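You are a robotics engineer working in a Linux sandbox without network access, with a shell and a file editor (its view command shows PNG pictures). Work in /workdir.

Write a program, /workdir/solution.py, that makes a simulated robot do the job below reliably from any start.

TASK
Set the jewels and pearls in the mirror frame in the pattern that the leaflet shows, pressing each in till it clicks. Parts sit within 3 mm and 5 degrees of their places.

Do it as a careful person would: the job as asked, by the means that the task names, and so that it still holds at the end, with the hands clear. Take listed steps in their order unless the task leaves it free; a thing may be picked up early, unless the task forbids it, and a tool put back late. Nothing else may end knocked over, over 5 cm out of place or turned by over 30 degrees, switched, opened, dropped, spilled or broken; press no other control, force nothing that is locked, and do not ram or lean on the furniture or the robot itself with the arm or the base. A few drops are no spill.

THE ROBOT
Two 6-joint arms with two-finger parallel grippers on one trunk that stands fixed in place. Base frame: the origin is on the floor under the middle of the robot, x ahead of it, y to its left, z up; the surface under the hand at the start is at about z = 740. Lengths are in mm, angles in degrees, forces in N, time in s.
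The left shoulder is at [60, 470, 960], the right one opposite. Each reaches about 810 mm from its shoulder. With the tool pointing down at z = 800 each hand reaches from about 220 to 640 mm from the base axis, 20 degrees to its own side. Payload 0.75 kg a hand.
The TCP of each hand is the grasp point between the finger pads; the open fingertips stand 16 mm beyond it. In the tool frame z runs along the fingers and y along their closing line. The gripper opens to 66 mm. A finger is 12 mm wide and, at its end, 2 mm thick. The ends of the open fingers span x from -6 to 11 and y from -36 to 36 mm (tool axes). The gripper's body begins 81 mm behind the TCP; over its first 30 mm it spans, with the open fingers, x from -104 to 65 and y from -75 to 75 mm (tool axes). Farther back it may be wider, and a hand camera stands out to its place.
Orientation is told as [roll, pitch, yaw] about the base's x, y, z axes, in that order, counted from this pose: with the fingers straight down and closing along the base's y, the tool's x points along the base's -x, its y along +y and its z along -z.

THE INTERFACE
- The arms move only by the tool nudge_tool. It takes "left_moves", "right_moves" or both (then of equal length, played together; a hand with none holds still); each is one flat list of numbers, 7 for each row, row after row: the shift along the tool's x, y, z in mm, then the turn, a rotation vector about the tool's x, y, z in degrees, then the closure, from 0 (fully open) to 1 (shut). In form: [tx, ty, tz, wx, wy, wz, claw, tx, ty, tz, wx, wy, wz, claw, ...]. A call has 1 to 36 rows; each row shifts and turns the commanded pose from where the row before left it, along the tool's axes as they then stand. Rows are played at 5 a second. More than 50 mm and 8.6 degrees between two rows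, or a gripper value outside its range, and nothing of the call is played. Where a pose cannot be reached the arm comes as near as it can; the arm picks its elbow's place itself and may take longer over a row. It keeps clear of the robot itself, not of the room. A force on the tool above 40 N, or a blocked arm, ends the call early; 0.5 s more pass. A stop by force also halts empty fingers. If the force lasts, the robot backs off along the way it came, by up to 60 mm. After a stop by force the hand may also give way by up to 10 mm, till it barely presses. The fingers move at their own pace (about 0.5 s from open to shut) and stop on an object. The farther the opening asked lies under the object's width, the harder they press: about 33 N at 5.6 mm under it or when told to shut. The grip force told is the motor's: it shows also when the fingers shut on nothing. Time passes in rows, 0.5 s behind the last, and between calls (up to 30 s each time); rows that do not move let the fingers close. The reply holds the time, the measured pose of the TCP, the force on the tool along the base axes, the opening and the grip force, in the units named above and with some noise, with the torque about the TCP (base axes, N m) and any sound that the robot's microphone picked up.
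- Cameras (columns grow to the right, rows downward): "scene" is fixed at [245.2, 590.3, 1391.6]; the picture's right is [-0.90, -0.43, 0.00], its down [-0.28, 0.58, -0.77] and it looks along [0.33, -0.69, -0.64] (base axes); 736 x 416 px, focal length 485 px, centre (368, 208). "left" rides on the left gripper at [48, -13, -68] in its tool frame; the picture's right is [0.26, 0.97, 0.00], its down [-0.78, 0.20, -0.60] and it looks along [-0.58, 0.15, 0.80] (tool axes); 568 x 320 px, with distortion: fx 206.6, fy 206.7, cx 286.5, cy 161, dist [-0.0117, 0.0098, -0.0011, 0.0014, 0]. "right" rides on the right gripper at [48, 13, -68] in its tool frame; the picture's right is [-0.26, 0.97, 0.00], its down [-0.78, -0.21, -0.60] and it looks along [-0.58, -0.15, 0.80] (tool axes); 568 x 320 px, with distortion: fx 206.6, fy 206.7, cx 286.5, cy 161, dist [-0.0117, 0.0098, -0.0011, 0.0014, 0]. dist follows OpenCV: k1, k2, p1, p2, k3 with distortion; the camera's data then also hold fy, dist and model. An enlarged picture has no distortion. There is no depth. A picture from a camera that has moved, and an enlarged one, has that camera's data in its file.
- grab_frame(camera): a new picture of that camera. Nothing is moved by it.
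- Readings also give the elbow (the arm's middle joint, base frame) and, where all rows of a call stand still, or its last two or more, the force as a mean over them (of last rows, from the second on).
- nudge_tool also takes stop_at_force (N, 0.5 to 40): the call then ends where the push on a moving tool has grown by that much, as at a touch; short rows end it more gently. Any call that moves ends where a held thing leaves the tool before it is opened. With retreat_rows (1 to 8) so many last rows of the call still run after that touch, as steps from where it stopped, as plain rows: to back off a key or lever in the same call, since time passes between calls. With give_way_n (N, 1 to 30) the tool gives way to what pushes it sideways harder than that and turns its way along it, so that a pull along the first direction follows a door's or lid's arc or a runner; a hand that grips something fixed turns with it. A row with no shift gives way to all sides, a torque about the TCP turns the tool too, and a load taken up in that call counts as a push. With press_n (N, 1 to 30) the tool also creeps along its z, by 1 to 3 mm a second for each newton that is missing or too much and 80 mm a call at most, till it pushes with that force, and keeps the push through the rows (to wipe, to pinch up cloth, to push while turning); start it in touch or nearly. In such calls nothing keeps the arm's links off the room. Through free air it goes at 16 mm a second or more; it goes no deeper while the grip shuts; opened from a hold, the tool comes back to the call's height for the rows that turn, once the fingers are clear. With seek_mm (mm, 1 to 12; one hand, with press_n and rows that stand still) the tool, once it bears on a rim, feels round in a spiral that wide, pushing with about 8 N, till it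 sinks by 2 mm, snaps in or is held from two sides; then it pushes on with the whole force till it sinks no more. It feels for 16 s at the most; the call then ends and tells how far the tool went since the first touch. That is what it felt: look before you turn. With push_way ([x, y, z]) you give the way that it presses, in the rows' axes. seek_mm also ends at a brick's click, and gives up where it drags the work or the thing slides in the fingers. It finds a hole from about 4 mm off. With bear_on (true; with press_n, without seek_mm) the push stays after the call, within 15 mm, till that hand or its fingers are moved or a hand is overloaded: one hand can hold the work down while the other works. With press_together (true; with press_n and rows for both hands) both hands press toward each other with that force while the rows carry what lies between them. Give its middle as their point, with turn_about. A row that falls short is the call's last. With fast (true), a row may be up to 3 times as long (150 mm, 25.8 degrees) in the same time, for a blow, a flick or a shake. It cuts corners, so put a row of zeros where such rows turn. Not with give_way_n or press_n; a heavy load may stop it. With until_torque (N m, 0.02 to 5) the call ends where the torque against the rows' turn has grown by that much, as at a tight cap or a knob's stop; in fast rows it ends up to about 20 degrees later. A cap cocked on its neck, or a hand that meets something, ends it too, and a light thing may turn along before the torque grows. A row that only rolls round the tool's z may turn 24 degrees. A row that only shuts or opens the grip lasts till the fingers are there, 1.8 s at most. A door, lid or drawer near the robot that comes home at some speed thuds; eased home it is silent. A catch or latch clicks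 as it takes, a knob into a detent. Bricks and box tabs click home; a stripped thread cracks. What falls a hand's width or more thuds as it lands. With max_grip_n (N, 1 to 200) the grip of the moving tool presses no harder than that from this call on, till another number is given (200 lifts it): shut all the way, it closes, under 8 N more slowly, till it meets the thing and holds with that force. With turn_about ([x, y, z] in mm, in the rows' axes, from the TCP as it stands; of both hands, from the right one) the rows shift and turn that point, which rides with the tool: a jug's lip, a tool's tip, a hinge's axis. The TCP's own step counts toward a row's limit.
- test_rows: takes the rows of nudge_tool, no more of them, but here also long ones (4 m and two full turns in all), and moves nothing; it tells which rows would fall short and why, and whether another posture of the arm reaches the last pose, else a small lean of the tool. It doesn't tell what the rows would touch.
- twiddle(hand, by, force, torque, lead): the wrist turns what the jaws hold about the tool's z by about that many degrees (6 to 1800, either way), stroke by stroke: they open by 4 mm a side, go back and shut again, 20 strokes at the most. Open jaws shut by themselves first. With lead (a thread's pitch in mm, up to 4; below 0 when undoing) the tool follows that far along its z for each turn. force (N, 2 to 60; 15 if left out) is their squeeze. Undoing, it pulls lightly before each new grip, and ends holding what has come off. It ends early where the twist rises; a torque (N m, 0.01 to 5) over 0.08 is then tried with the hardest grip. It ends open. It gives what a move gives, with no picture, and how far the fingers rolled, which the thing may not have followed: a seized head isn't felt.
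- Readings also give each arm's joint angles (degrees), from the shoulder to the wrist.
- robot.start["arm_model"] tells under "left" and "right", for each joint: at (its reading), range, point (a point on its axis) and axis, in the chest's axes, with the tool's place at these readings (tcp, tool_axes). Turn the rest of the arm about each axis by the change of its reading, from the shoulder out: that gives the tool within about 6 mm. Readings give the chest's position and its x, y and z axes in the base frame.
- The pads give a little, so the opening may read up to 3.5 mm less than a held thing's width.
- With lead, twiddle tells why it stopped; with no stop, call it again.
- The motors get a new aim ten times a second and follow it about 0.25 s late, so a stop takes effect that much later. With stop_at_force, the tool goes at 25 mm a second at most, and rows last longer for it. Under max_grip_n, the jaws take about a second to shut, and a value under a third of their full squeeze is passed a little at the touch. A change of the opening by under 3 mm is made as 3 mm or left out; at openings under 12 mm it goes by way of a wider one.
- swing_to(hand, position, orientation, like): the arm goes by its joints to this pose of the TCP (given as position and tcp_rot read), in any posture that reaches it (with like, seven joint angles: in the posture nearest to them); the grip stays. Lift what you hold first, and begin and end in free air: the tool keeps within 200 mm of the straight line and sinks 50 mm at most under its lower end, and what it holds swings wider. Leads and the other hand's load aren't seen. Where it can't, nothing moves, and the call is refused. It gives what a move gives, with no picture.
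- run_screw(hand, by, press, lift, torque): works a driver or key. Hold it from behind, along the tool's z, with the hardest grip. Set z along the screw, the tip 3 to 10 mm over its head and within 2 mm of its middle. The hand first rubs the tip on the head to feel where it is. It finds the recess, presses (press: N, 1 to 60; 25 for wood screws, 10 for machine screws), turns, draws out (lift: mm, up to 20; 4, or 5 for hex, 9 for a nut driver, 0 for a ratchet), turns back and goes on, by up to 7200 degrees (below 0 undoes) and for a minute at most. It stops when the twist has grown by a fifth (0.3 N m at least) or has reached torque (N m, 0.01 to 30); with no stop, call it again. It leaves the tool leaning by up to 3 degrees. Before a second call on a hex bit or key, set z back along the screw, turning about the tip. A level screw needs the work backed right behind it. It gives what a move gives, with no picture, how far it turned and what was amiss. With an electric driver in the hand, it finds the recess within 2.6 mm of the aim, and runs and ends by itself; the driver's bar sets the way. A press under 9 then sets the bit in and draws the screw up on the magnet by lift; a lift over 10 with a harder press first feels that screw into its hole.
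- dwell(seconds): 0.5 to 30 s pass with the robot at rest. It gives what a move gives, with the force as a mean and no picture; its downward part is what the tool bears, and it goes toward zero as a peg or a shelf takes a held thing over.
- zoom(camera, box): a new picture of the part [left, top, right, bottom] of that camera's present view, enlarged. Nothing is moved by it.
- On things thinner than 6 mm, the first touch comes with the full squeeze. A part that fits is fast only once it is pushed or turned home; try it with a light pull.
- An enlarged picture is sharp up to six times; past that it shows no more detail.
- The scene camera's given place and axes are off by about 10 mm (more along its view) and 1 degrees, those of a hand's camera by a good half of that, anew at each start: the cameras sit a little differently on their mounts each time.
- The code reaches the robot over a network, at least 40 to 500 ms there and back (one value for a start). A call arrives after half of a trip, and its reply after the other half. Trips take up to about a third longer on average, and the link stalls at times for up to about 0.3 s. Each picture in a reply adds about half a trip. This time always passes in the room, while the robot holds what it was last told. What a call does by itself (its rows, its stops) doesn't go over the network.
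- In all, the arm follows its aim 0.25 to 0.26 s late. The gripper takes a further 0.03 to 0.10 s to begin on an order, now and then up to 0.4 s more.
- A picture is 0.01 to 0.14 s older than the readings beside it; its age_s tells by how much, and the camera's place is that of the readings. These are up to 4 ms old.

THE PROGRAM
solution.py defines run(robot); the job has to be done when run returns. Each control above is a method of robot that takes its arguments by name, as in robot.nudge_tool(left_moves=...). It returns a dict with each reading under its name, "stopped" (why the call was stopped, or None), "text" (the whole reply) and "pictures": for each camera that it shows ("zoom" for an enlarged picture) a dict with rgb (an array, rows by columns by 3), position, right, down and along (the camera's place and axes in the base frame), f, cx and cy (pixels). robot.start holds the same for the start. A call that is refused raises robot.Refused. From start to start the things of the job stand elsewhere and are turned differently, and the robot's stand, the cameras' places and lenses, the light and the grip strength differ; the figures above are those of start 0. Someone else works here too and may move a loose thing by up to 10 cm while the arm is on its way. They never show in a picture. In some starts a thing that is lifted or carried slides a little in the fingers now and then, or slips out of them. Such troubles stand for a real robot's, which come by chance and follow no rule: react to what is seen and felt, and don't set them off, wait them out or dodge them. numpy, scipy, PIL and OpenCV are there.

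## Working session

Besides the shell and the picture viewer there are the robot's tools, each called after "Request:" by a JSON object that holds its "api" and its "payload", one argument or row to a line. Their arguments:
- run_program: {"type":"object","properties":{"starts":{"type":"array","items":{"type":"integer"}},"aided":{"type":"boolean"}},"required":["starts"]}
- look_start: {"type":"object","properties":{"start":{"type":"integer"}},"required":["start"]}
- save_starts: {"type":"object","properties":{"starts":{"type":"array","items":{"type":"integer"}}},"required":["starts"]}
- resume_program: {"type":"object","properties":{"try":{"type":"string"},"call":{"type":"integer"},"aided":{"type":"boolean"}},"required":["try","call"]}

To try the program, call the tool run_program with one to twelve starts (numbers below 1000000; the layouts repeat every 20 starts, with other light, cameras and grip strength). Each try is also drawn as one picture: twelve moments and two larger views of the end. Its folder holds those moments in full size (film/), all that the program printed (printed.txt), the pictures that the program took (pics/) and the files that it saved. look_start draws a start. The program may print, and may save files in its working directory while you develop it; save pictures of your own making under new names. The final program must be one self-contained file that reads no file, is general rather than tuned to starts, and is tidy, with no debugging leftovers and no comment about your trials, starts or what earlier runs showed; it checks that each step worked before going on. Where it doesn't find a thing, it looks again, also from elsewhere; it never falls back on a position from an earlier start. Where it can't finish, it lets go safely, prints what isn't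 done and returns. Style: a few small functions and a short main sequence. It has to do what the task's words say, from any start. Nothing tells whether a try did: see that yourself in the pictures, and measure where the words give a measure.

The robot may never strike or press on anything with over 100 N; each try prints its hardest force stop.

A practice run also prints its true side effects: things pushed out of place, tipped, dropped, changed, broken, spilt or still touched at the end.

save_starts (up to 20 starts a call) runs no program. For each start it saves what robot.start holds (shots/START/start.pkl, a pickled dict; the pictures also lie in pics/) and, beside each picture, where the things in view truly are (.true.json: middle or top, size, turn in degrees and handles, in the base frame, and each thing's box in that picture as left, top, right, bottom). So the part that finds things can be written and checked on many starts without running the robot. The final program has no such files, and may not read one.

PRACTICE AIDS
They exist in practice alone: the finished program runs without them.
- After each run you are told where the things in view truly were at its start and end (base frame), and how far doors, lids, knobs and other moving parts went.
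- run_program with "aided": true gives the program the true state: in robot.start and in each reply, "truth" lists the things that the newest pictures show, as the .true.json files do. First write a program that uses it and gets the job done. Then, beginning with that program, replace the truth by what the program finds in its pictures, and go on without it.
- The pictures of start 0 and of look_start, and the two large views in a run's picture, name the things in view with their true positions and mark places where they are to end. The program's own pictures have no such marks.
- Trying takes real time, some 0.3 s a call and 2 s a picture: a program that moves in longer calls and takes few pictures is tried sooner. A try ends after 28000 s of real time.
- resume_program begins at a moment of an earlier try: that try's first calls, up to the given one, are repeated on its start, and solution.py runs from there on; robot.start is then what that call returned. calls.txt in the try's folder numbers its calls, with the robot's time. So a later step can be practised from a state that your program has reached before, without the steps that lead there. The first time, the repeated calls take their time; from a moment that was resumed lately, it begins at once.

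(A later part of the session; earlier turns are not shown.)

View /workdir/tmp/sc1.png

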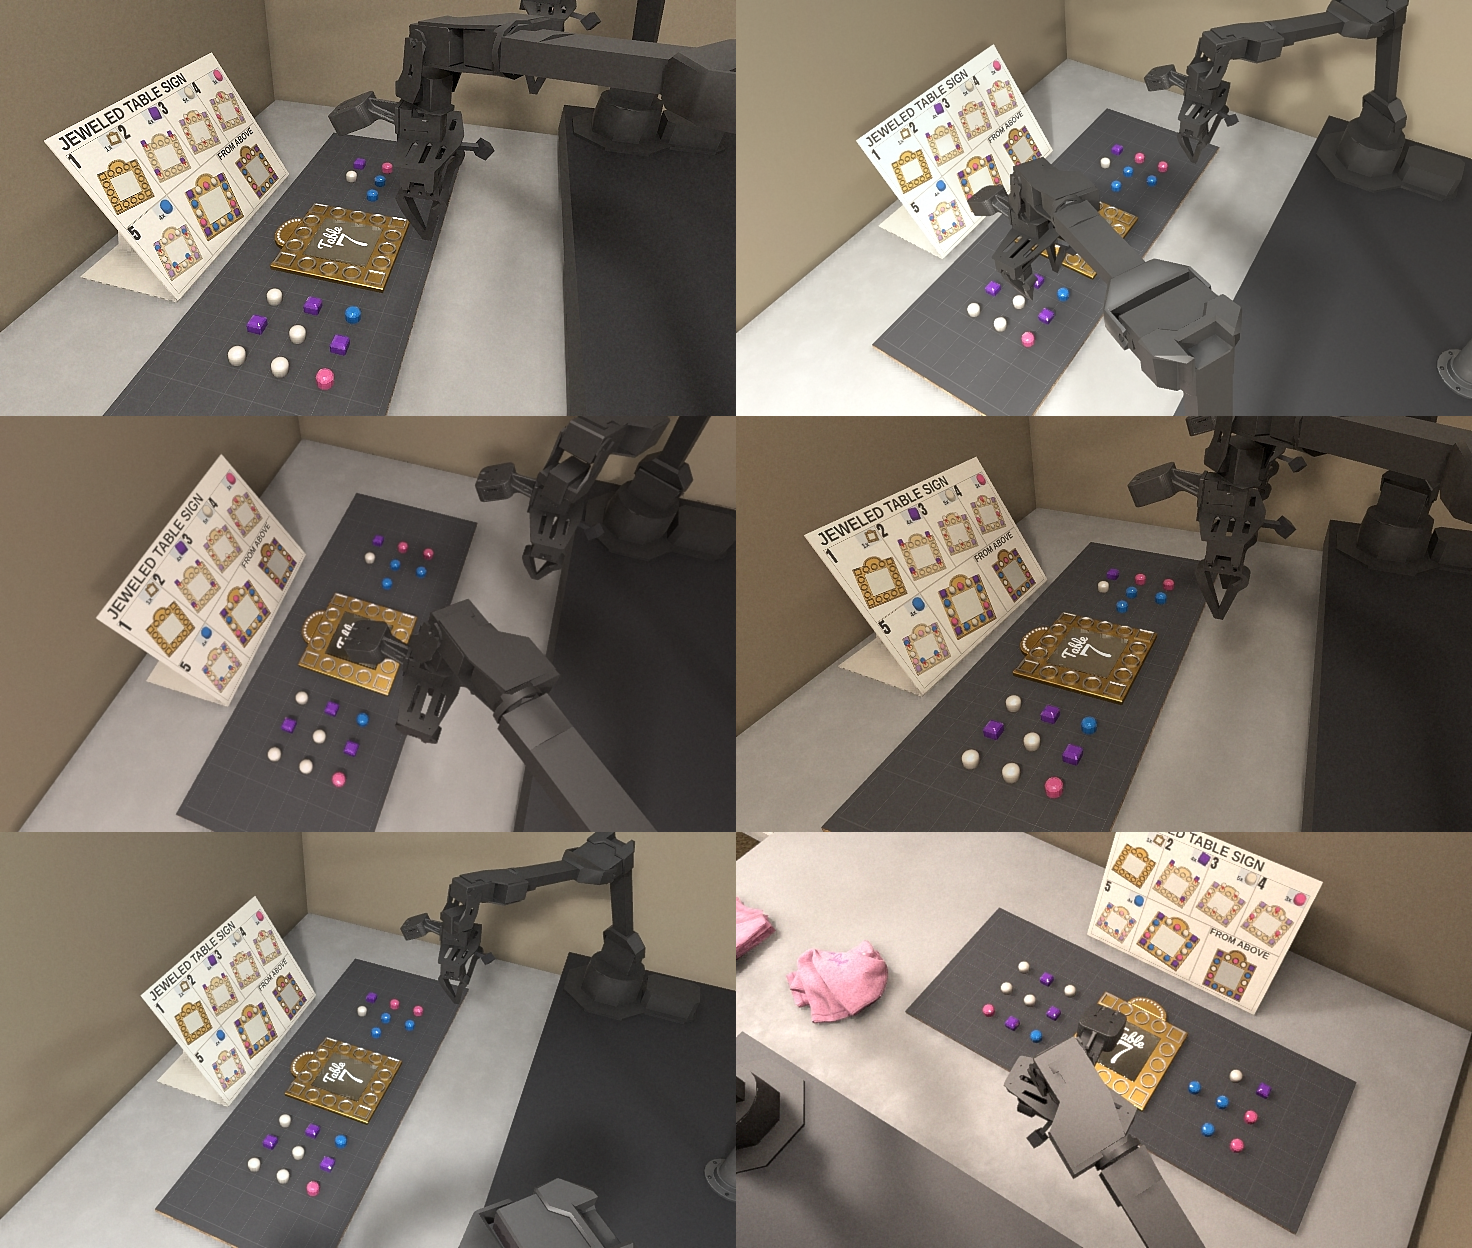

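View /workdir/tmp/sc2.png

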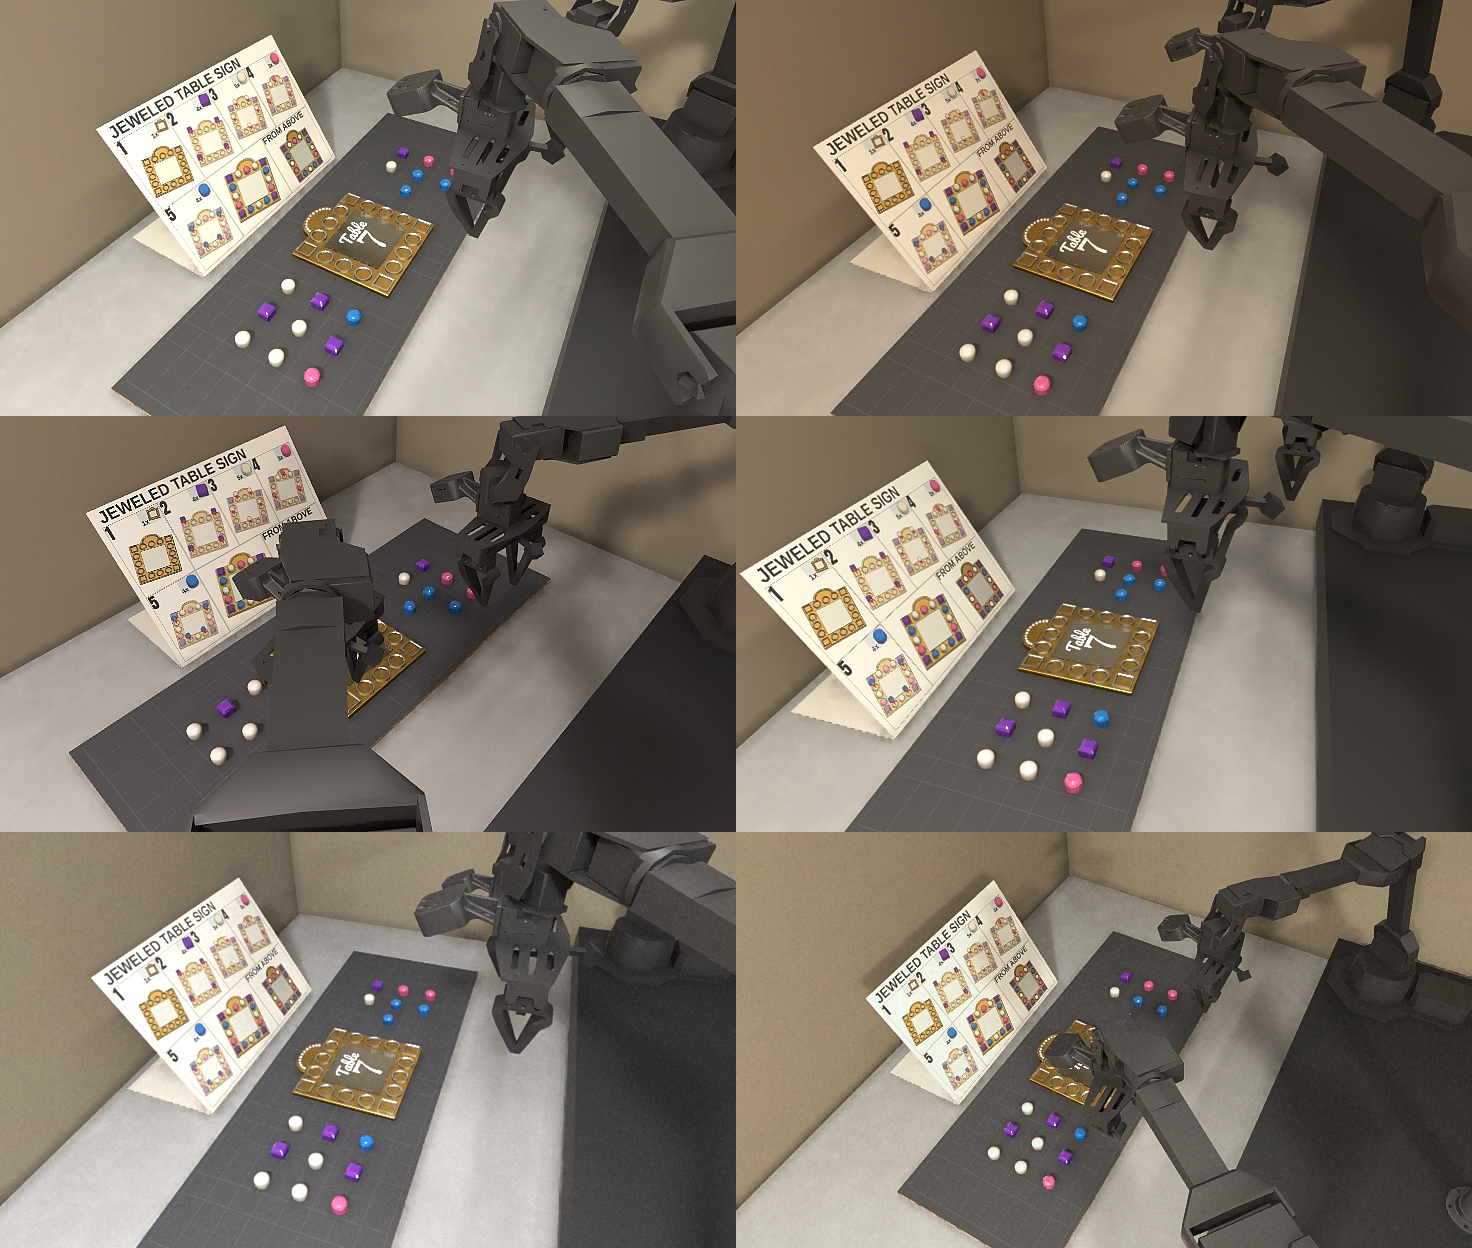

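```bash
cd /workdir; python3 -c "
import json
for t in json.load(open('shots/6/pics/000_scene.true.json'))['things']:
    if 'frame' in t['name']: print(t)
"
cat > solution.py <<'E'
import numpy as np
def proj(p,X):
    d=np.asarray(X,float)-p['position']
    return np.array([p['cx']+p['f']*(d@p['right'])/(d@p['along']),p['cy']+p['f']*(d@p['down'])/(d@p['along'])])
def run(robot):
    s=robot.start
    print([k for k in s])
    print(s.get('truth'))
    p=s['pictures']['scene']
    def z(pts):
        uv=np.array([proj(p,X) for X in pts])
        b=[max(0,uv[:,0].min()),max(0,uv[:,1].min()),min(736,uv[:,0].max()),min(416,uv[:,1].max())]
        r=robot.zoom(camera='scene',box=[int(v) for v in b])
        q=r['pictures']['zoom']
        print(b,{k:(v if k!='rgb' else v.shape) for k,v in q.items()}, r['text'], r.get('time'))
    z([[x,y,zz] for x,zz in ((700,740),(820,970)) for y in (-190,170)])
    z([[x,y,755] for x in (470,680) for y in (-110,90)])
    z([[x,y,755] for x in (540,600) for y in (130,230)])
E
```

```text
{'name': 'mirror frame', 'centre': [571.0, -10.0, 756.0], 'size': [200.0, 232.0, 14.0], 'yaw': -90.0, 'tilt': 0, 'foot_top_z': [749.0, 763.0], 'box': [270, 203, 410, 293]}
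```

Request:
{"api": "run_program", "payload": {
  "starts": [0,15],
  "aided": true
}}

```text
start 0: the program ran to its end; ended at 1 s after 3 calls; force stops 0; side effects: none; picture: runs/003_start0/film.png
truly, at the start (base frame, mm): square purple jewel middle [485.0, 215.0, 758.0], turned -90.0 degrees; dome pearl middle [615.0, -235.0, 759.0], turned -90.0 degrees; round pink jewel middle [485.0, 275.0, 758.0], turned -90.0 degrees; dome pearl middle [615.0, 275.0, 759.0], turned -90.0 degrees; square purple jewel middle [550.0, 155.0, 758.0], turned -90.0 degrees; round blue jewel middle [550.0, -175.0, 758.0], turned -90.0 degrees; round blue jewel middle [485.0, 155.0, 758.0], turned -90.0 degrees; dome pearl middle [550.0, 275.0, 759.0], turned -90.0 degrees; dome pearl middle [550.0, 215.0, 759.0], turned -90.0 degrees; round pink jewel middle [550.0, -295.0, 758.0], turned -90.0 degrees; round pink jewel middle [485.0, -295.0, 758.0], turned -90.0 degrees; square purple jewel middle [615.0, -295.0, 758.0], turned -90.0 degrees; round blue jewel middle [550.0, -235.0, 758.0], turned -90.0 degrees; dome pearl middle [615.0, 155.0, 759.0], turned -90.0 degrees; round blue jewel middle [485.0, -235.0, 758.0], turned -90.0 degrees; square purple jewel middle [615.0, 215.0, 758.0], turned -90.0 degrees
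truly, at the end (base frame, mm): square purple jewel middle [485.0, 215.0, 758.0], turned -90.0 degrees; dome pearl middle [615.0, -235.0, 759.0], turned -90.0 degrees; round pink jewel middle [485.0, 275.0, 758.0], turned -90.0 degrees; dome pearl middle [615.0, 275.0, 759.0], turned -90.0 degrees; square purple jewel middle [550.0, 155.0, 758.0], turned -90.0 degrees; round blue jewel middle [550.0, -175.0, 758.0], turned -90.0 degrees; round blue jewel middle [485.0, 155.0, 758.0], turned -90.0 degrees; dome pearl middle [550.0, 275.0, 759.0], turned -90.0 degrees; dome pearl middle [550.0, 215.0, 759.0], turned -90.0 degrees; round pink jewel middle [550.0, -295.0, 758.0], turned -90.0 degrees; round pink jewel middle [485.0, -295.0, 758.0], turned -90.0 degrees; square purple jewel middle [615.0, -295.0, 758.0], turned -90.0 degrees; round blue jewel middle [550.0, -235.0, 758.0], turned -90.0 degrees; dome pearl middle [615.0, 155.0, 759.0], turned -90.0 degrees; round blue jewel middle [485.0, -235.0, 758.0], turned -90.0 degrees; square purple jewel middle [615.0, 215.0, 758.0], turned -90.0 degrees
foot_top_z': [749.0, 770.0]}, {'name': 'dome pearl', 'centre': [550.0, 215.0, 759.0], 'size': [24.0, 24.0, 21.0], 'yaw': -90.0, 'tilt': 0, 'foot_top_z': [749.0, 770.0]}, {'name': 'round pink jewel', 'centre': [550.0, -295.0, 758.0], 'size': [24.0, 24.0, 19.0], 'yaw': -90.0, 'tilt': 0, 'foot_top_z': [749.0, 768.0]}, {'name': 'round pink jewel', 'centre': [485.0, -295.0, 758.0], 'size': [24.0, 24.0, 19.0], 'yaw': -90.0, 'tilt': 0, 'foot_top_z': [749.0, 768.0]}, {'name': 'square purple jewel', 'centre': [615.0, -295.0, 758.0], 'size': [23.0, 23.0, 19.0], 'yaw': -90.0, 'tilt': 0, 'foot_top_z': [749.0, 768.0]}, {'name': 'round blue jewel', 'centre': [550.0, -235.0, 758.0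], 'size': [24.0, 24.0, 19.0], 'yaw': -90.0, 'tilt': 0, 'foot_top_z': [749.0, 768.0]}, {'name': 'dome pearl', 'centre': [615.0, 155.0, 759.0], 'size': [24.0, 24.0, 21.0], 'yaw': -90.0, 'tilt': 0, 'foot_top_z': [749.0, 770.0]}, {'name': 'round blue jewel', 'centre': [485.0, -235.0, 758.0], 'size': [24.0, 24.0, 19.0], 'yaw': -90.0, 'tilt': 0, 'foot_top_z': [749.0, 768.0]}, {'name': 'square purple jewel', 'centre': [615.0, 215.0, 758.0], 'size': [23.0, 23.0, 19.0], 'yaw': -90.0, 'tilt': 0, 'foot_top_z': [749.0, 768.0]}]
[np.float64(150.34083795786958), np.float64(68.59592368694658), np.float64(335.7970585464609), np.float64(281.6888912546712)] {'position': array([ 245.2,  590.3, 1391.6]), 'right': array([-0.9021, -0.4315,  0.    ]), 'down': array([-0.2769,  0.5789, -0.767 ]), 'along': array([ 0.331 , -0.6919, -0.6417]), 'f': 947.7, 'cx': 613.1, 'cy': 273.4, 'age_s': 0.045, 'rgb': (416, 736, 3)} 1.95 times; it has an f, cx and cy of its own None
[np.float64(272.77583003694735), np.float64(190.44065230164188), np.float64(417.84508018527293), np.float64(287.8265012379676)] {'position': array([ 245.2,  590.3, 1391.6]), 'right': array([-0.9021, -0.4315,  0.    ]), 'down': array([-0.2769,  0.5789, -0.767 ]), 'along': array([ 0.331 , -0.6919, -0.6417]), 'f': 2081.0, 'cx': 468.8, 'cy': 77.2, 'age_s': 0.048, 'rgb': (416, 736, 3)} 4.29 times; it has an f, cx and cy of its own None
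[np.float64(264.9839650164087), np.float64(278.9967114275736), np.float64(328.38708714113676), np.float64(335.2224384554994)] {'position': array([ 245.2,  590.3, 1391.6]), 'right': array([-0.9021, -0.4315,  0.    ]), 'down': array([-0.2769,  0.5789, -0.767 ]), 'along': array([ 0.331 , -0.6919, -0.6417]), 'f': 3541.3, 'cx': 893.5, 'cy': -510.9, 'age_s': 0.052, 'rgb': (416, 736, 3)} 7.30 times; it has an f, cx and cy of its own None

start 15: the program ran to its end; ended at 1 s after 3 calls; force stops 0; side effects: none; picture: runs/003_start15/film.png
truly, at the start (base frame, mm): square purple jewel middle [485.0, 215.0, 758.0], turned -90.0 degrees; dome pearl middle [615.0, -235.0, 759.0], turned -90.0 degrees; round pink jewel middle [485.0, 275.0, 758.0], turned -90.0 degrees; dome pearl middle [615.0, 275.0, 759.0], turned -90.0 degrees; square purple jewel middle [550.0, 155.0, 758.0], turned -90.0 degrees; round blue jewel middle [550.0, -175.0, 758.0], turned -90.0 degrees; round blue jewel middle [485.0, 155.0, 758.0], turned -90.0 degrees; dome pearl middle [550.0, 275.0, 759.0], turned -90.0 degrees; dome pearl middle [550.0, 215.0, 759.0], turned -90.0 degrees; round pink jewel middle [550.0, -295.0, 758.0], turned -90.0 degrees; round pink jewel middle [485.0, -295.0, 758.0], turned -90.0 degrees; square purple jewel middle [615.0, -295.0, 758.0], turned -90.0 degrees; round blue jewel middle [550.0, -235.0, 758.0], turned -90.0 degrees; dome pearl middle [615.0, 155.0, 759.0], turned -90.0 degrees; round blue jewel middle [485.0, -235.0, 758.0], turned -90.0 degrees; square purple jewel middle [615.0, 215.0, 758.0], turned -90.0 degrees
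truly, at the end (base frame, mm): square purple jewel middle [485.0, 215.0, 758.0], turned -90.0 degrees; dome pearl middle [615.0, -235.0, 759.0], turned -90.0 degrees; round pink jewel middle [485.0, 275.0, 758.0], turned -90.0 degrees; dome pearl middle [615.0, 275.0, 759.0], turned -90.0 degrees; square purple jewel middle [550.0, 155.0, 758.0], turned -90.0 degrees; round blue jewel middle [550.0, -175.0, 758.0], turned -90.0 degrees; round blue jewel middle [485.0, 155.0, 758.0], turned -90.0 degrees; dome pearl middle [550.0, 275.0, 759.0], turned -90.0 degrees; dome pearl middle [550.0, 215.0, 759.0], turned -90.0 degrees; round pink jewel middle [550.0, -295.0, 758.0], turned -90.0 degrees; round pink jewel middle [485.0, -295.0, 758.0], turned -90.0 degrees; square purple jewel middle [615.0, -295.0, 758.0], turned -90.0 degrees; round blue jewel middle [550.0, -235.0, 758.0], turned -90.0 degrees; dome pearl middle [615.0, 155.0, 759.0], turned -90.0 degrees; round blue jewel middle [485.0, -235.0, 758.0], turned -90.0 degrees; square purple jewel middle [615.0, 215.0, 758.0], turned -90.0 degrees
'foot_top_z': [749.0, 770.0]}, {'name': 'dome pearl', 'centre': [550.0, 215.0, 759.0], 'size': [24.0, 24.0, 21.0], 'yaw': -90.0, 'tilt': 0, 'foot_top_z': [749.0, 770.0]}, {'name': 'round pink jewel', 'centre': [550.0, -295.0, 758.0], 'size': [24.0, 24.0, 19.0], 'yaw': -90.0, 'tilt': 0, 'foot_top_z': [749.0, 768.0]}, {'name': 'round pink jewel', 'centre': [485.0, -295.0, 758.0], 'size': [24.0, 24.0, 19.0], 'yaw': -90.0, 'tilt': 0, 'foot_top_z': [749.0, 768.0]}, {'name': 'square purple jewel', 'centre': [615.0, -295.0, 758.0], 'size': [23.0, 23.0, 19.0], 'yaw': -90.0, 'tilt': 0, 'foot_top_z': [749.0, 768.0]}, {'name': 'round blue jewel', 'centre': [550.0, -235.0, 758.0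], 'size': [24.0, 24.0, 19.0], 'yaw': -90.0, 'tilt': 0, 'foot_top_z': [749.0, 768.0]}, {'name': 'dome pearl', 'centre': [615.0, 155.0, 759.0], 'size': [24.0, 24.0, 21.0], 'yaw': -90.0, 'tilt': 0, 'foot_top_z': [749.0, 770.0]}, {'name': 'round blue jewel', 'centre': [485.0, -235.0, 758.0], 'size': [24.0, 24.0, 19.0], 'yaw': -90.0, 'tilt': 0, 'foot_top_z': [749.0, 768.0]}, {'name': 'square purple jewel', 'centre': [615.0, 215.0, 758.0], 'size': [23.0, 23.0, 19.0], 'yaw': -90.0, 'tilt': 0, 'foot_top_z': [749.0, 768.0]}]
[np.float64(140.0951530518213), np.float64(67.06642880015869), np.float64(325.3248465378038), np.float64(291.6696854829984)] {'position': array([ 312.4,  669.4, 1332.6]), 'right': array([-0.9471, -0.3209,  0.    ]), 'down': array([-0.1868,  0.5512, -0.8132]), 'along': array([ 0.261 , -0.7702, -0.582 ]), 'f': 961.7, 'cx': 619.6, 'cy': 261.9, 'age_s': 0.074, 'rgb': (416, 736, 3)} 1.86 times; it has an f, cx and cy of its own None
[np.float64(272.36747908615393), np.float64(193.67141413351254), np.float64(421.41531866895457), np.float64(284.0143730413773)] {'position': array([ 312.4,  669.4, 1332.6]), 'right': array([-0.9471, -0.3209,  0.    ]), 'down': array([-0.1868,  0.5512, -0.8132]), 'along': array([ 0.261 , -0.7702, -0.582 ]), 'f': 2367.2, 'cx': 466.3, 'cy': 68.6, 'age_s': 0.107, 'rgb': (416, 736, 3)} 4.57 times; it has an f, cx and cy of its own None
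[np.float64(277.2514969732383), np.float64(282.3267429715954), np.float64(340.88679419907464), np.float64(338.5033807803096)] {'position': array([ 312.4,  669.4, 1332.6]), 'right': array([-0.9471, -0.3209,  0.    ]), 'down': array([-0.1868,  0.5512, -0.8132]), 'along': array([ 0.261 , -0.7702, -0.582 ]), 'f': 3846.7, 'cx': 810.0, 'cy': -549.7, 'age_s': 0.074, 'rgb': (416, 736, 3)} 7.43 times; it has an f, cx and cy of its own None
```

```bash
cd /workdir; ls runs/003_start0 runs/003_start0/pics runs/003_start0/film; head -c 300 runs/003_start0/printed.txt; python3 -c "
import numpy as np,glob
from PIL import Image
a=[np.array(Image.open(f))[...,:3] for f in sorted(glob.glob('runs/003_start0/pics/*zoom.png'))]
b=[np.array(Image.open(f))[...,:3] for f in sorted(glob.glob('runs/003_start15/pics/*zoom.png'))]
Image.fromarray(np.hstack([np.vstack(a),np.vstack(b)])).save('tmp/a.png')
"
```

```text
runs/003_start0:
calls.txt
film
film.png
pics
printed.txt
solution.py

runs/003_start0/film:
00_0s.png
01_0s.png
02_0s.png
03_0s.png
04_0s.png
05_0s.png
06_1s.png
07_1s.png
08_1s.png
09_1s.png
10_1s.png
11_1s.png

runs/003_start0/pics:
000_left.json
000_left.png
000_right.json
000_right.png
000_scene.json
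000_scene.png
001_zoom.json
001_zoom.png
002_zoom.json
002_zoom.png
003_zoom.json
003_zoom.png
['stopped', 'text', 'time', 'left_position', 'left_tcp_rot', 'left_force', 'left_moment', 'left_grip_width', 'left_gripper_force', 'left_joint angles', 'left_elbow', 'right_position', 'right_tcp_rot', 'right_force', 'right_moment', 'right_grip_width', 'right_gripper_force', 'right_joint angles', 'ri
```

View /workdir/tmp/a.png

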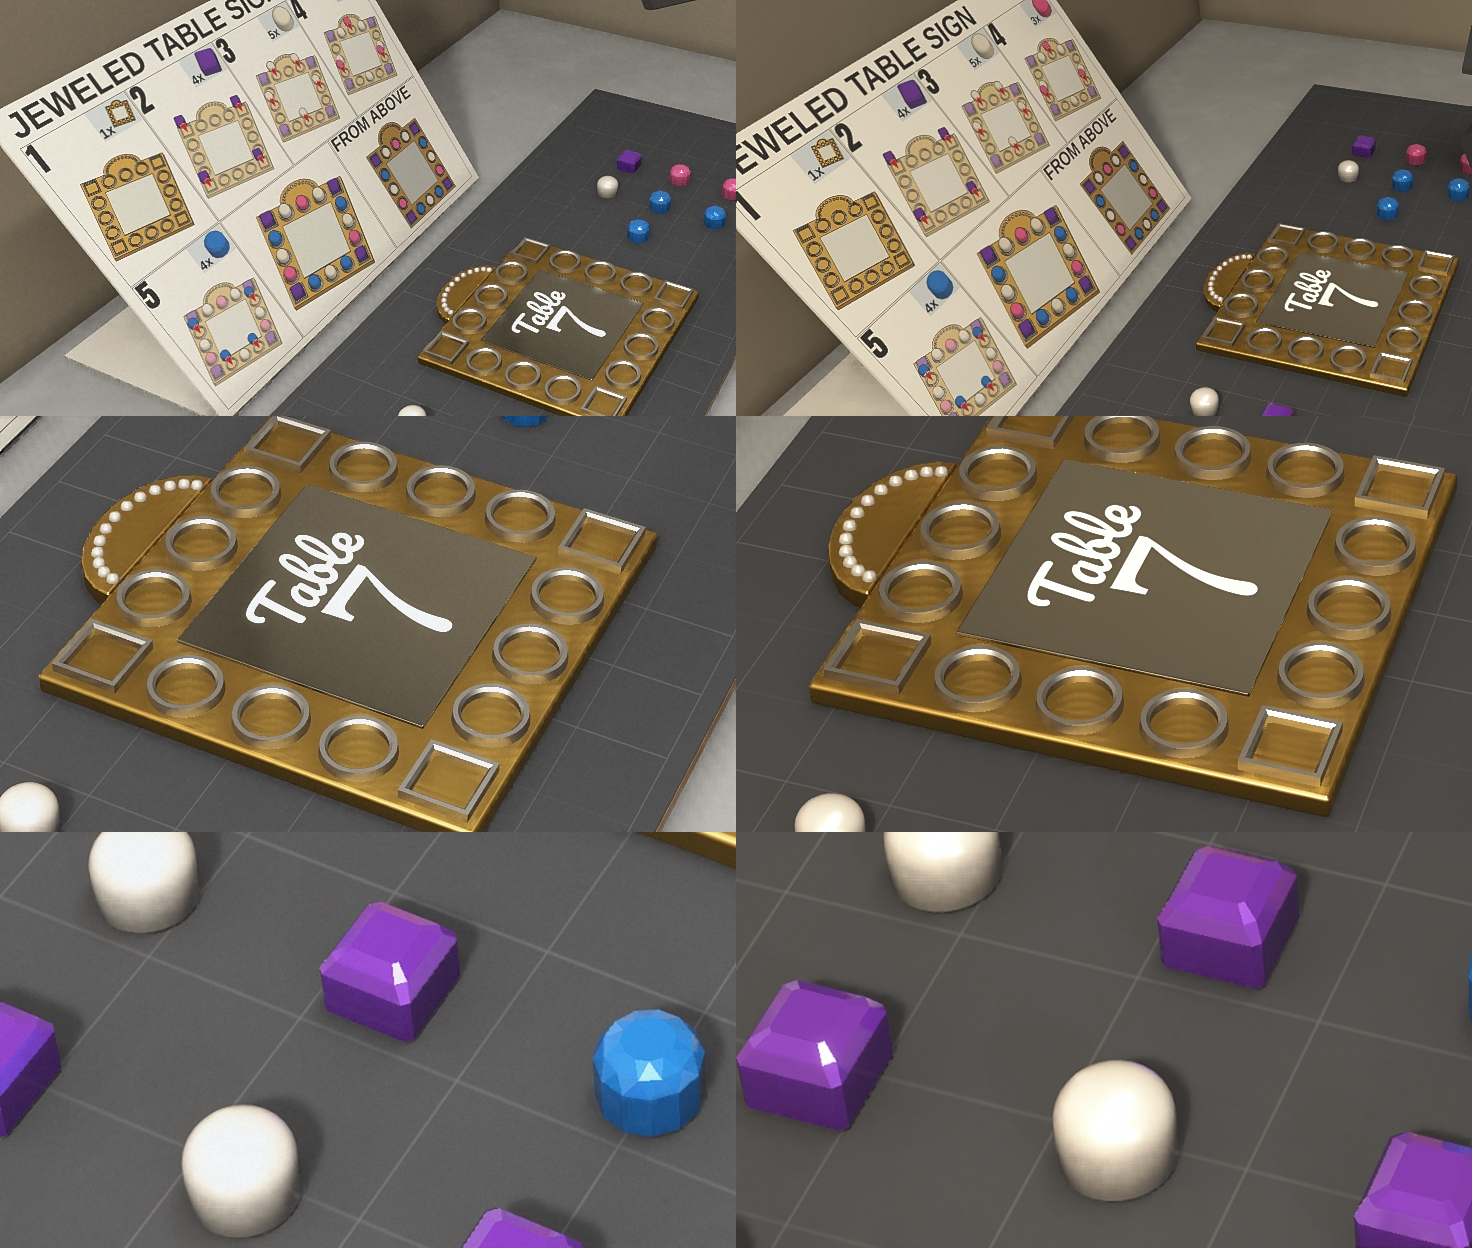

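View /workdir/runs/003_start0/film.png

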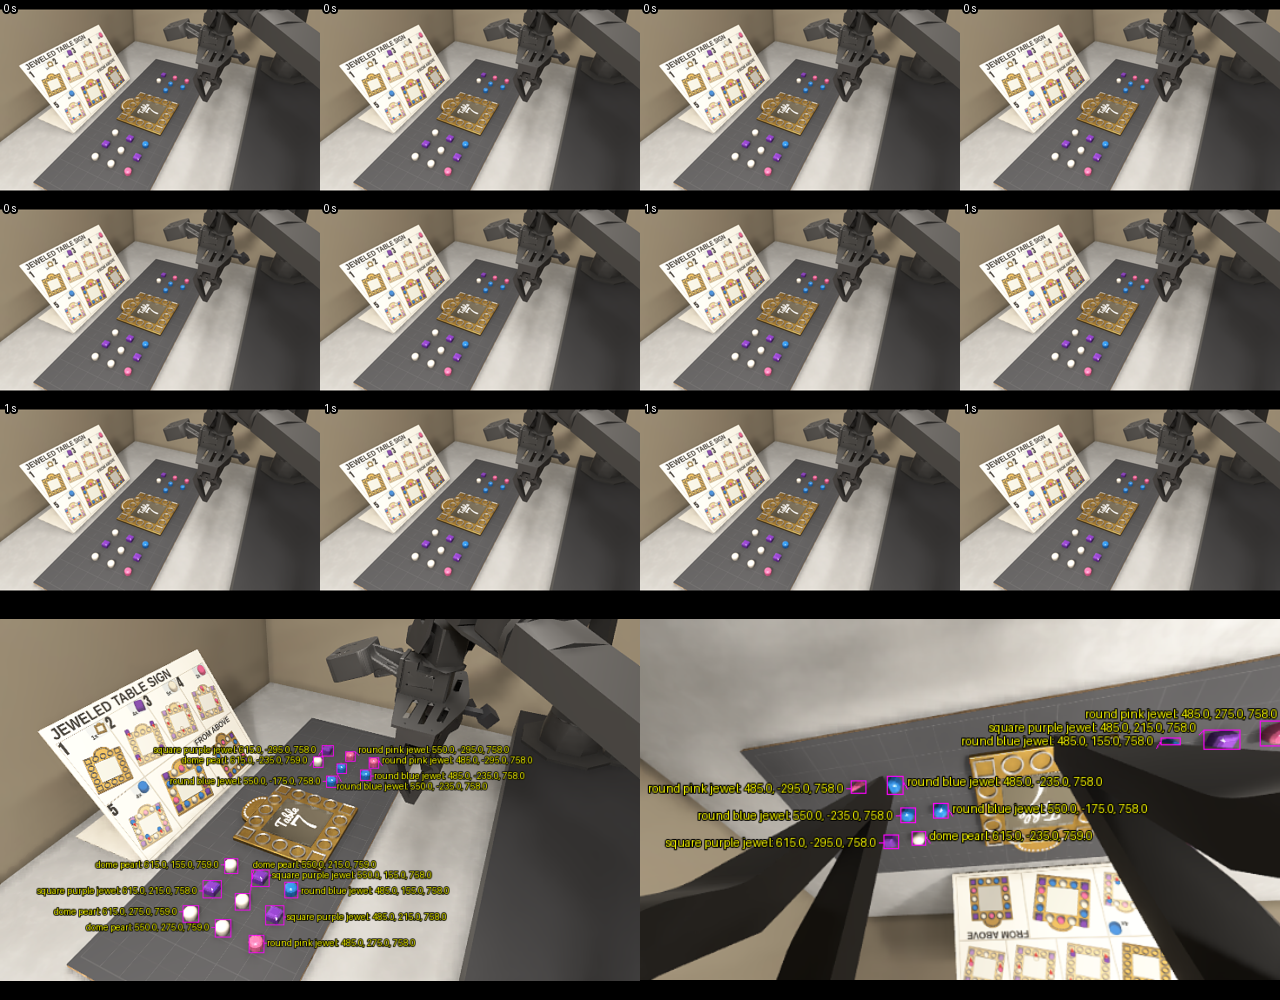

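```bash
cd /workdir; mkdir -p dev; cat > dev/base.py <<'E'
import numpy as np, pickle, time, cv2
from scipy.spatial.transform import Rotation as Rot
np.set_printoptions(precision=1,suppress=True,linewidth=200)
R0=np.diag([-1.,1,-1])
SH={'left':np.array([60.,470,960]),'right':np.array([60.,-470,960])}
def rot(rpy): return Rot.from_euler('xyz',rpy,degrees=True).as_matrix()@R0
def rpy(R): return Rot.from_matrix(R@R0).as_euler('xyz',degrees=True)
def ori(az,tilt): return rot([0,-tilt,az])
LOG=[]
def save(): pickle.dump(LOG,open('log.pkl','wb'))
class Arm:
    def __init__(s,robot,side):
        s.robot=robot;s.side=side;s.claw=0.;s.read(robot.start);s.cp=s.p.copy();s.cR=s.R.copy()
    def read(s,r):
        s.r=r;s.p=np.array(r[s.side+'_position']);s.R=rot(r[s.side+'_tcp_rot']);s.F=np.array(r[s.side+'_force']);s.w=r[s.side+'_grip_width']
    def rows(s,p,R,claw,step=30,n=None):
        rv=Rot.from_matrix(s.cR.T@R).as_rotvec(degrees=True)
        if n is None: n=int(max(1,np.ceil(np.linalg.norm(p-s.cp)/step),np.ceil(np.linalg.norm(rv)/7)))
        out=[];d=(p-s.cp)/n;Rk=s.cR
        for k in range(n):
            out+=[*(Rk.T@d),*(rv/n),claw];Rk=Rk@Rot.from_rotvec(rv/n,degrees=True).as_matrix()
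        return [float(v) for v in out]
    def go(s,p=None,R=None,claw=None,step=30,n=None,hold=0,tag='',**kw):
        p=s.cp if p is None else np.array(p,float);R=s.cR if R is None else R
        if claw is not None:s.claw=claw
        rows=s.rows(p,R,s.claw,step,n)+[0,0,0,0,0,0,s.claw]*hold
        t=time.time()
        r=s.robot.nudge_tool(**{s.side+'_moves':rows},**kw)
        s.cp=p.copy();s.cR=R.copy();s.read(r)
        LOG.append(dict(side=s.side,cp=s.cp,cR=s.cR,r=r,tag=tag))
        print(len(LOG),tag,s.side[0],'t=%.1f'%r['time'],'cmd',s.cp,'err',s.p-s.cp,'rerr',Rot.from_matrix(s.R@s.cR.T).as_rotvec(degrees=True),'F',s.F,'w',s.w,r['stopped'] or '',list(r.get('pictures',{})),'rt %.1f'%(time.time()-t))
        return r
    def zoom(s,cam,box,tag=''):
        r=s.robot.zoom(camera=cam,box=[int(v) for v in box]);LOG.append(dict(side=s.side,cp=s.cp,cR=s.cR,r=r,tag=tag,last=({k:v for k,v in s.r.items() if k!='pictures'})));return r['pictures']['zoom']
def proj(p,X):
    d=np.asarray(X,float)-p['position']
    return np.stack([p['cx']+p['f']*(d@p['right'])/(d@p['along']),p['cy']+p['f']*(d@p['down'])/(d@p['along'])],-1)
def scenezoom(a,X,r=80,tag=''):
    p=a.robot.start['pictures']['scene'];uv=proj(p,X);s=p['f']*r/((np.array(X)-p['position'])@p['along'])
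    return a.zoom('scene',[max(0,uv[0]-s*1.77),max(0,uv[1]-s),min(736,uv[0]+s*1.77),min(416,uv[1]+s)],tag)
E
cat > dev/e1.py <<'E'
def run(robot):
    L=Arm(robot,'left');R=Arm(robot,'right')
    for az,t,p in [(0,0,(555,-90,790)),(38,30,(635,-10,790)),(38,40,(635,-10,790)),(38,45,(635,-10,790)),(38,50,(635,-10,790))]:
        r=robot.test_rows(right_moves=R.rows(np.array(p,float),ori(az,t),0.));print(az,t,p,r['text'][:600])
    r=L.go([330,330,950],ori(-30,0));print(r['text'])
    R.go([480,-200,880],ori(30,0))
    R.go()
    R.go([520,-90,840],ori(40,30))
    scenezoom(R,R.p+[-20,-20,40],110)
    R.go(claw=1,hold=2)
    scenezoom(R,R.p+[-20,-20,40],110)
    R.go(claw=0.55,hold=2)
    for d in [(1,0,0)]*4+[(-1,0,0)]*5+[(0,1,0)]*4+[(0,-1,0)]*5+[(0,0,1)]*4+[(0,0,-1)]*5:
        R.go(R.cp+np.array(d)*2)
    R.go([555,-60,810],ori(40,30))
    R.zoom('right',[0,0,568,320])
    R.zoom('right',[142,60,426,220])
    save()
E
cat dev/base.py dev/e1.py > solution.py
```

```text
(no output)
```

Request:
{"api": "run_program", "payload": {
  "starts": [0]
}}

```text
start 0: the program ran to its end; ended at 37 s after 43 calls; force stops 0; side effects: none; picture: runs/004_start0/film.png
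truly, at the start (base frame, mm): square purple jewel middle [485.0, 215.0, 758.0], turned -90.0 degrees; dome pearl middle [615.0, -235.0, 759.0], turned -90.0 degrees; round pink jewel middle [485.0, 275.0, 758.0], turned -90.0 degrees; dome pearl middle [615.0, 275.0, 759.0], turned -90.0 degrees; square purple jewel middle [550.0, 155.0, 758.0], turned -90.0 degrees; round blue jewel middle [550.0, -175.0, 758.0], turned -90.0 degrees; round blue jewel middle [485.0, 155.0, 758.0], turned -90.0 degrees; dome pearl middle [550.0, 275.0, 759.0], turned -90.0 degrees; dome pearl middle [550.0, 215.0, 759.0], turned -90.0 degrees; round pink jewel middle [550.0, -295.0, 758.0], turned -90.0 degrees; round pink jewel middle [485.0, -295.0, 758.0], turned -90.0 degrees; square purple jewel middle [615.0, -295.0, 758.0], turned -90.0 degrees; round blue jewel middle [550.0, -235.0, 758.0], turned -90.0 degrees; dome pearl middle [615.0, 155.0, 759.0], turned -90.0 degrees; round blue jewel middle [485.0, -235.0, 758.0], turned -90.0 degrees; square purple jewel middle [615.0, 215.0, 758.0], turned -90.0 degrees
truly, at the end (base frame, mm): square purple jewel middle [485.0, 215.0, 758.0], turned -90.0 degrees; round pink jewel middle [485.0, 275.0, 758.0], turned -90.0 degrees; dome pearl middle [615.0, 275.0, 759.0], turned -90.0 degrees; square purple jewel middle [550.0, 155.0, 758.0], turned -90.0 degrees; round blue jewel middle [550.0, -175.0, 758.0], turned -90.0 degrees; round blue jewel middle [485.0, 155.0, 758.0], turned -90.0 degrees; dome pearl middle [550.0, 275.0, 759.0], turned -90.0 degrees; dome pearl middle [550.0, 215.0, 759.0], turned -90.0 degrees; round pink jewel middle [550.0, -295.0, 758.0], turned -90.0 degrees; round pink jewel middle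 [485.0, -295.0, 758.0], turned -90.0 degrees; square purple jewel middle [615.0, -295.0, 758.0], turned -90.0 degrees; round blue jewel middle [550.0, -235.0, 758.0], turned -90.0 degrees; dome pearl middle [615.0, 155.0, 759.0], turned -90.0 degrees; round blue jewel middle [485.0, -235.0, 758.0], turned -90.0 degrees; square purple jewel middle [615.0, 215.0, 758.0], turned -90.0 degrees; mirror frame middle [571.0, -10.0, 756.0], turned -90.0 degrees
  r t=17.5 cmd [522. -90. 840.] err [ 1.7 -0.3 -1.8] rerr [ 0.1  0.2 -0.1] F [6.1 5.  0.2] w 29.9  [] rt 1.4
16  r t=18.4 cmd [520. -90. 840.] err [ 0.9  0.6 -3.9] rerr [ 0.   0.3 -0.1] F [ 6.4  5.  -0.6] w 29.9  [] rt 0.9
17  r t=19.3 cmd [518. -90. 840.] err [ 1.1 -0.8 -6.9] rerr [-0.3  0.6 -0.1] F [ 7.9  6.6 -1.6] w 29.9  [] rt 0.9
18  r t=20.1 cmd [518. -88. 840.] err [ 0.3 -2.  -7.1] rerr [-0.2  0.6 -0.1] F [ 0.  -1.  -1.3] w 29.9  [] rt 0.9
19  r t=21.0 cmd [518. -86. 840.] err [-1.1 -2.4 -6.4] rerr [-0.2  0.8 -0.2] F [-5.2 -4.5 -1.2] w 29.9  [] rt 0.9
20  r t=21.9 cmd [518. -84. 840.] err [-1.9 -2.5 -5.4] rerr [-0.1  0.7 -0.2] F [-4.6 -5.3 -1.9] w 29.9  [] rt 0.8
21  r t=22.8 cmd [518. -82. 840.] err [-0.9 -2.3 -2.8] rerr [ 0.1  0.5 -0.2] F [-5.9 -6.  -0.4] w 29.9  [] rt 1.4
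22  r t=23.7 cmd [518. -84. 840.] err [-0.5  0.5 -1.7] rerr [ 0.1  0.4 -0.1] F [ 0.1 -0.8  0.5] w 29.9  [] rt 0.9
23  r t=24.6 cmd [518. -86. 840.] err [ 0.   1.8 -1.8] rerr [0.1 0.3 0. ] F [ 6.1  6.2 -0.6] w 29.9  [] rt 0.9
24  r t=25.5 cmd [518. -88. 840.] err [-1.2  2.8 -4. ] rerr [-0.1  0.5  0. ] F [ 7.2  7.5 -0.8] w 29.9  [] rt 0.8
25  r t=26.4 cmd [518. -90. 840.] err [-1.2  2.2 -5.8] rerr [-0.2  0.6 -0.1] F [ 7.9  7.5 -1.8] w 29.9  [] rt 0.9
26  r t=27.3 cmd [518. -92. 840.] err [-1.4  2.  -8. ] rerr [-0.3  0.8  0. ] F [ 8.   8.  -3.6] w 29.9  [] rt 0.9
27  r t=28.2 cmd [518. -92. 842.] err [ -1.5   1.7 -10.1] rerr [-0.3  0.8  0. ] F [ 9.4  7.  -4.8] w 29.9  [] rt 1.3
28  r t=29.1 cmd [518. -92. 844.] err [ -1.7   1.7 -10.7] rerr [-0.3  0.8  0. ] F [ 8.7  7.6 -5.2] w 29.9  [] rt 0.8
29  r t=30.0 cmd [518. -92. 846.] err [ -2.    1.6 -11.7] rerr [-0.4  0.9  0. ] F [ 8.   6.5 -4.7] w 29.9  [] rt 0.9
30  r t=31.0 cmd [518. -92. 848.] err [ -2.2   1.4 -11.3] rerr [-0.3  0.8  0. ] F [ 9.2  6.2 -5.2] w 29.9  [] rt 0.9
31  r t=31.9 cmd [518. -92. 846.] err [-2.3  1.4 -9.2] rerr [-0.3  0.8  0. ] F [ 5.2  4.3 -3.1] w 29.9  [] rt 0.8
32  r t=32.8 cmd [518. -92. 844.] err [-2.3  1.3 -7. ] rerr [-0.3  0.8  0. ] F [ 5.4  4.2 -2.3] w 29.9  [] rt 0.9
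33  r t=33.7 cmd [518. -92. 842.] err [-1.8  1.6 -4.5] rerr [-0.2  0.6  0. ] F [ 4.4  3.2 -0.8] w 29.9  [] rt 1.4
34  r t=34.6 cmd [518. -92. 840.] err [-1.3  2.  -2.1] rerr [-0.1  0.5  0. ] F [1.6 2.2 0.5] w 29.9  [] rt 0.9
35  r t=35.5 cmd [518. -92. 838.] err [0.  2.2 0.2] rerr [0.1 0.2 0. ] F [4.2 3.  0.8] w 29.9  [] rt 0.8
36  r t=36.5 cmd [555. -60. 810.] err [-2.8 -0.6  2.4] rerr [0.2 0.2 0.1] F [-10.1  -8.2   1.3] w 29.9  [] rt 1.2
```

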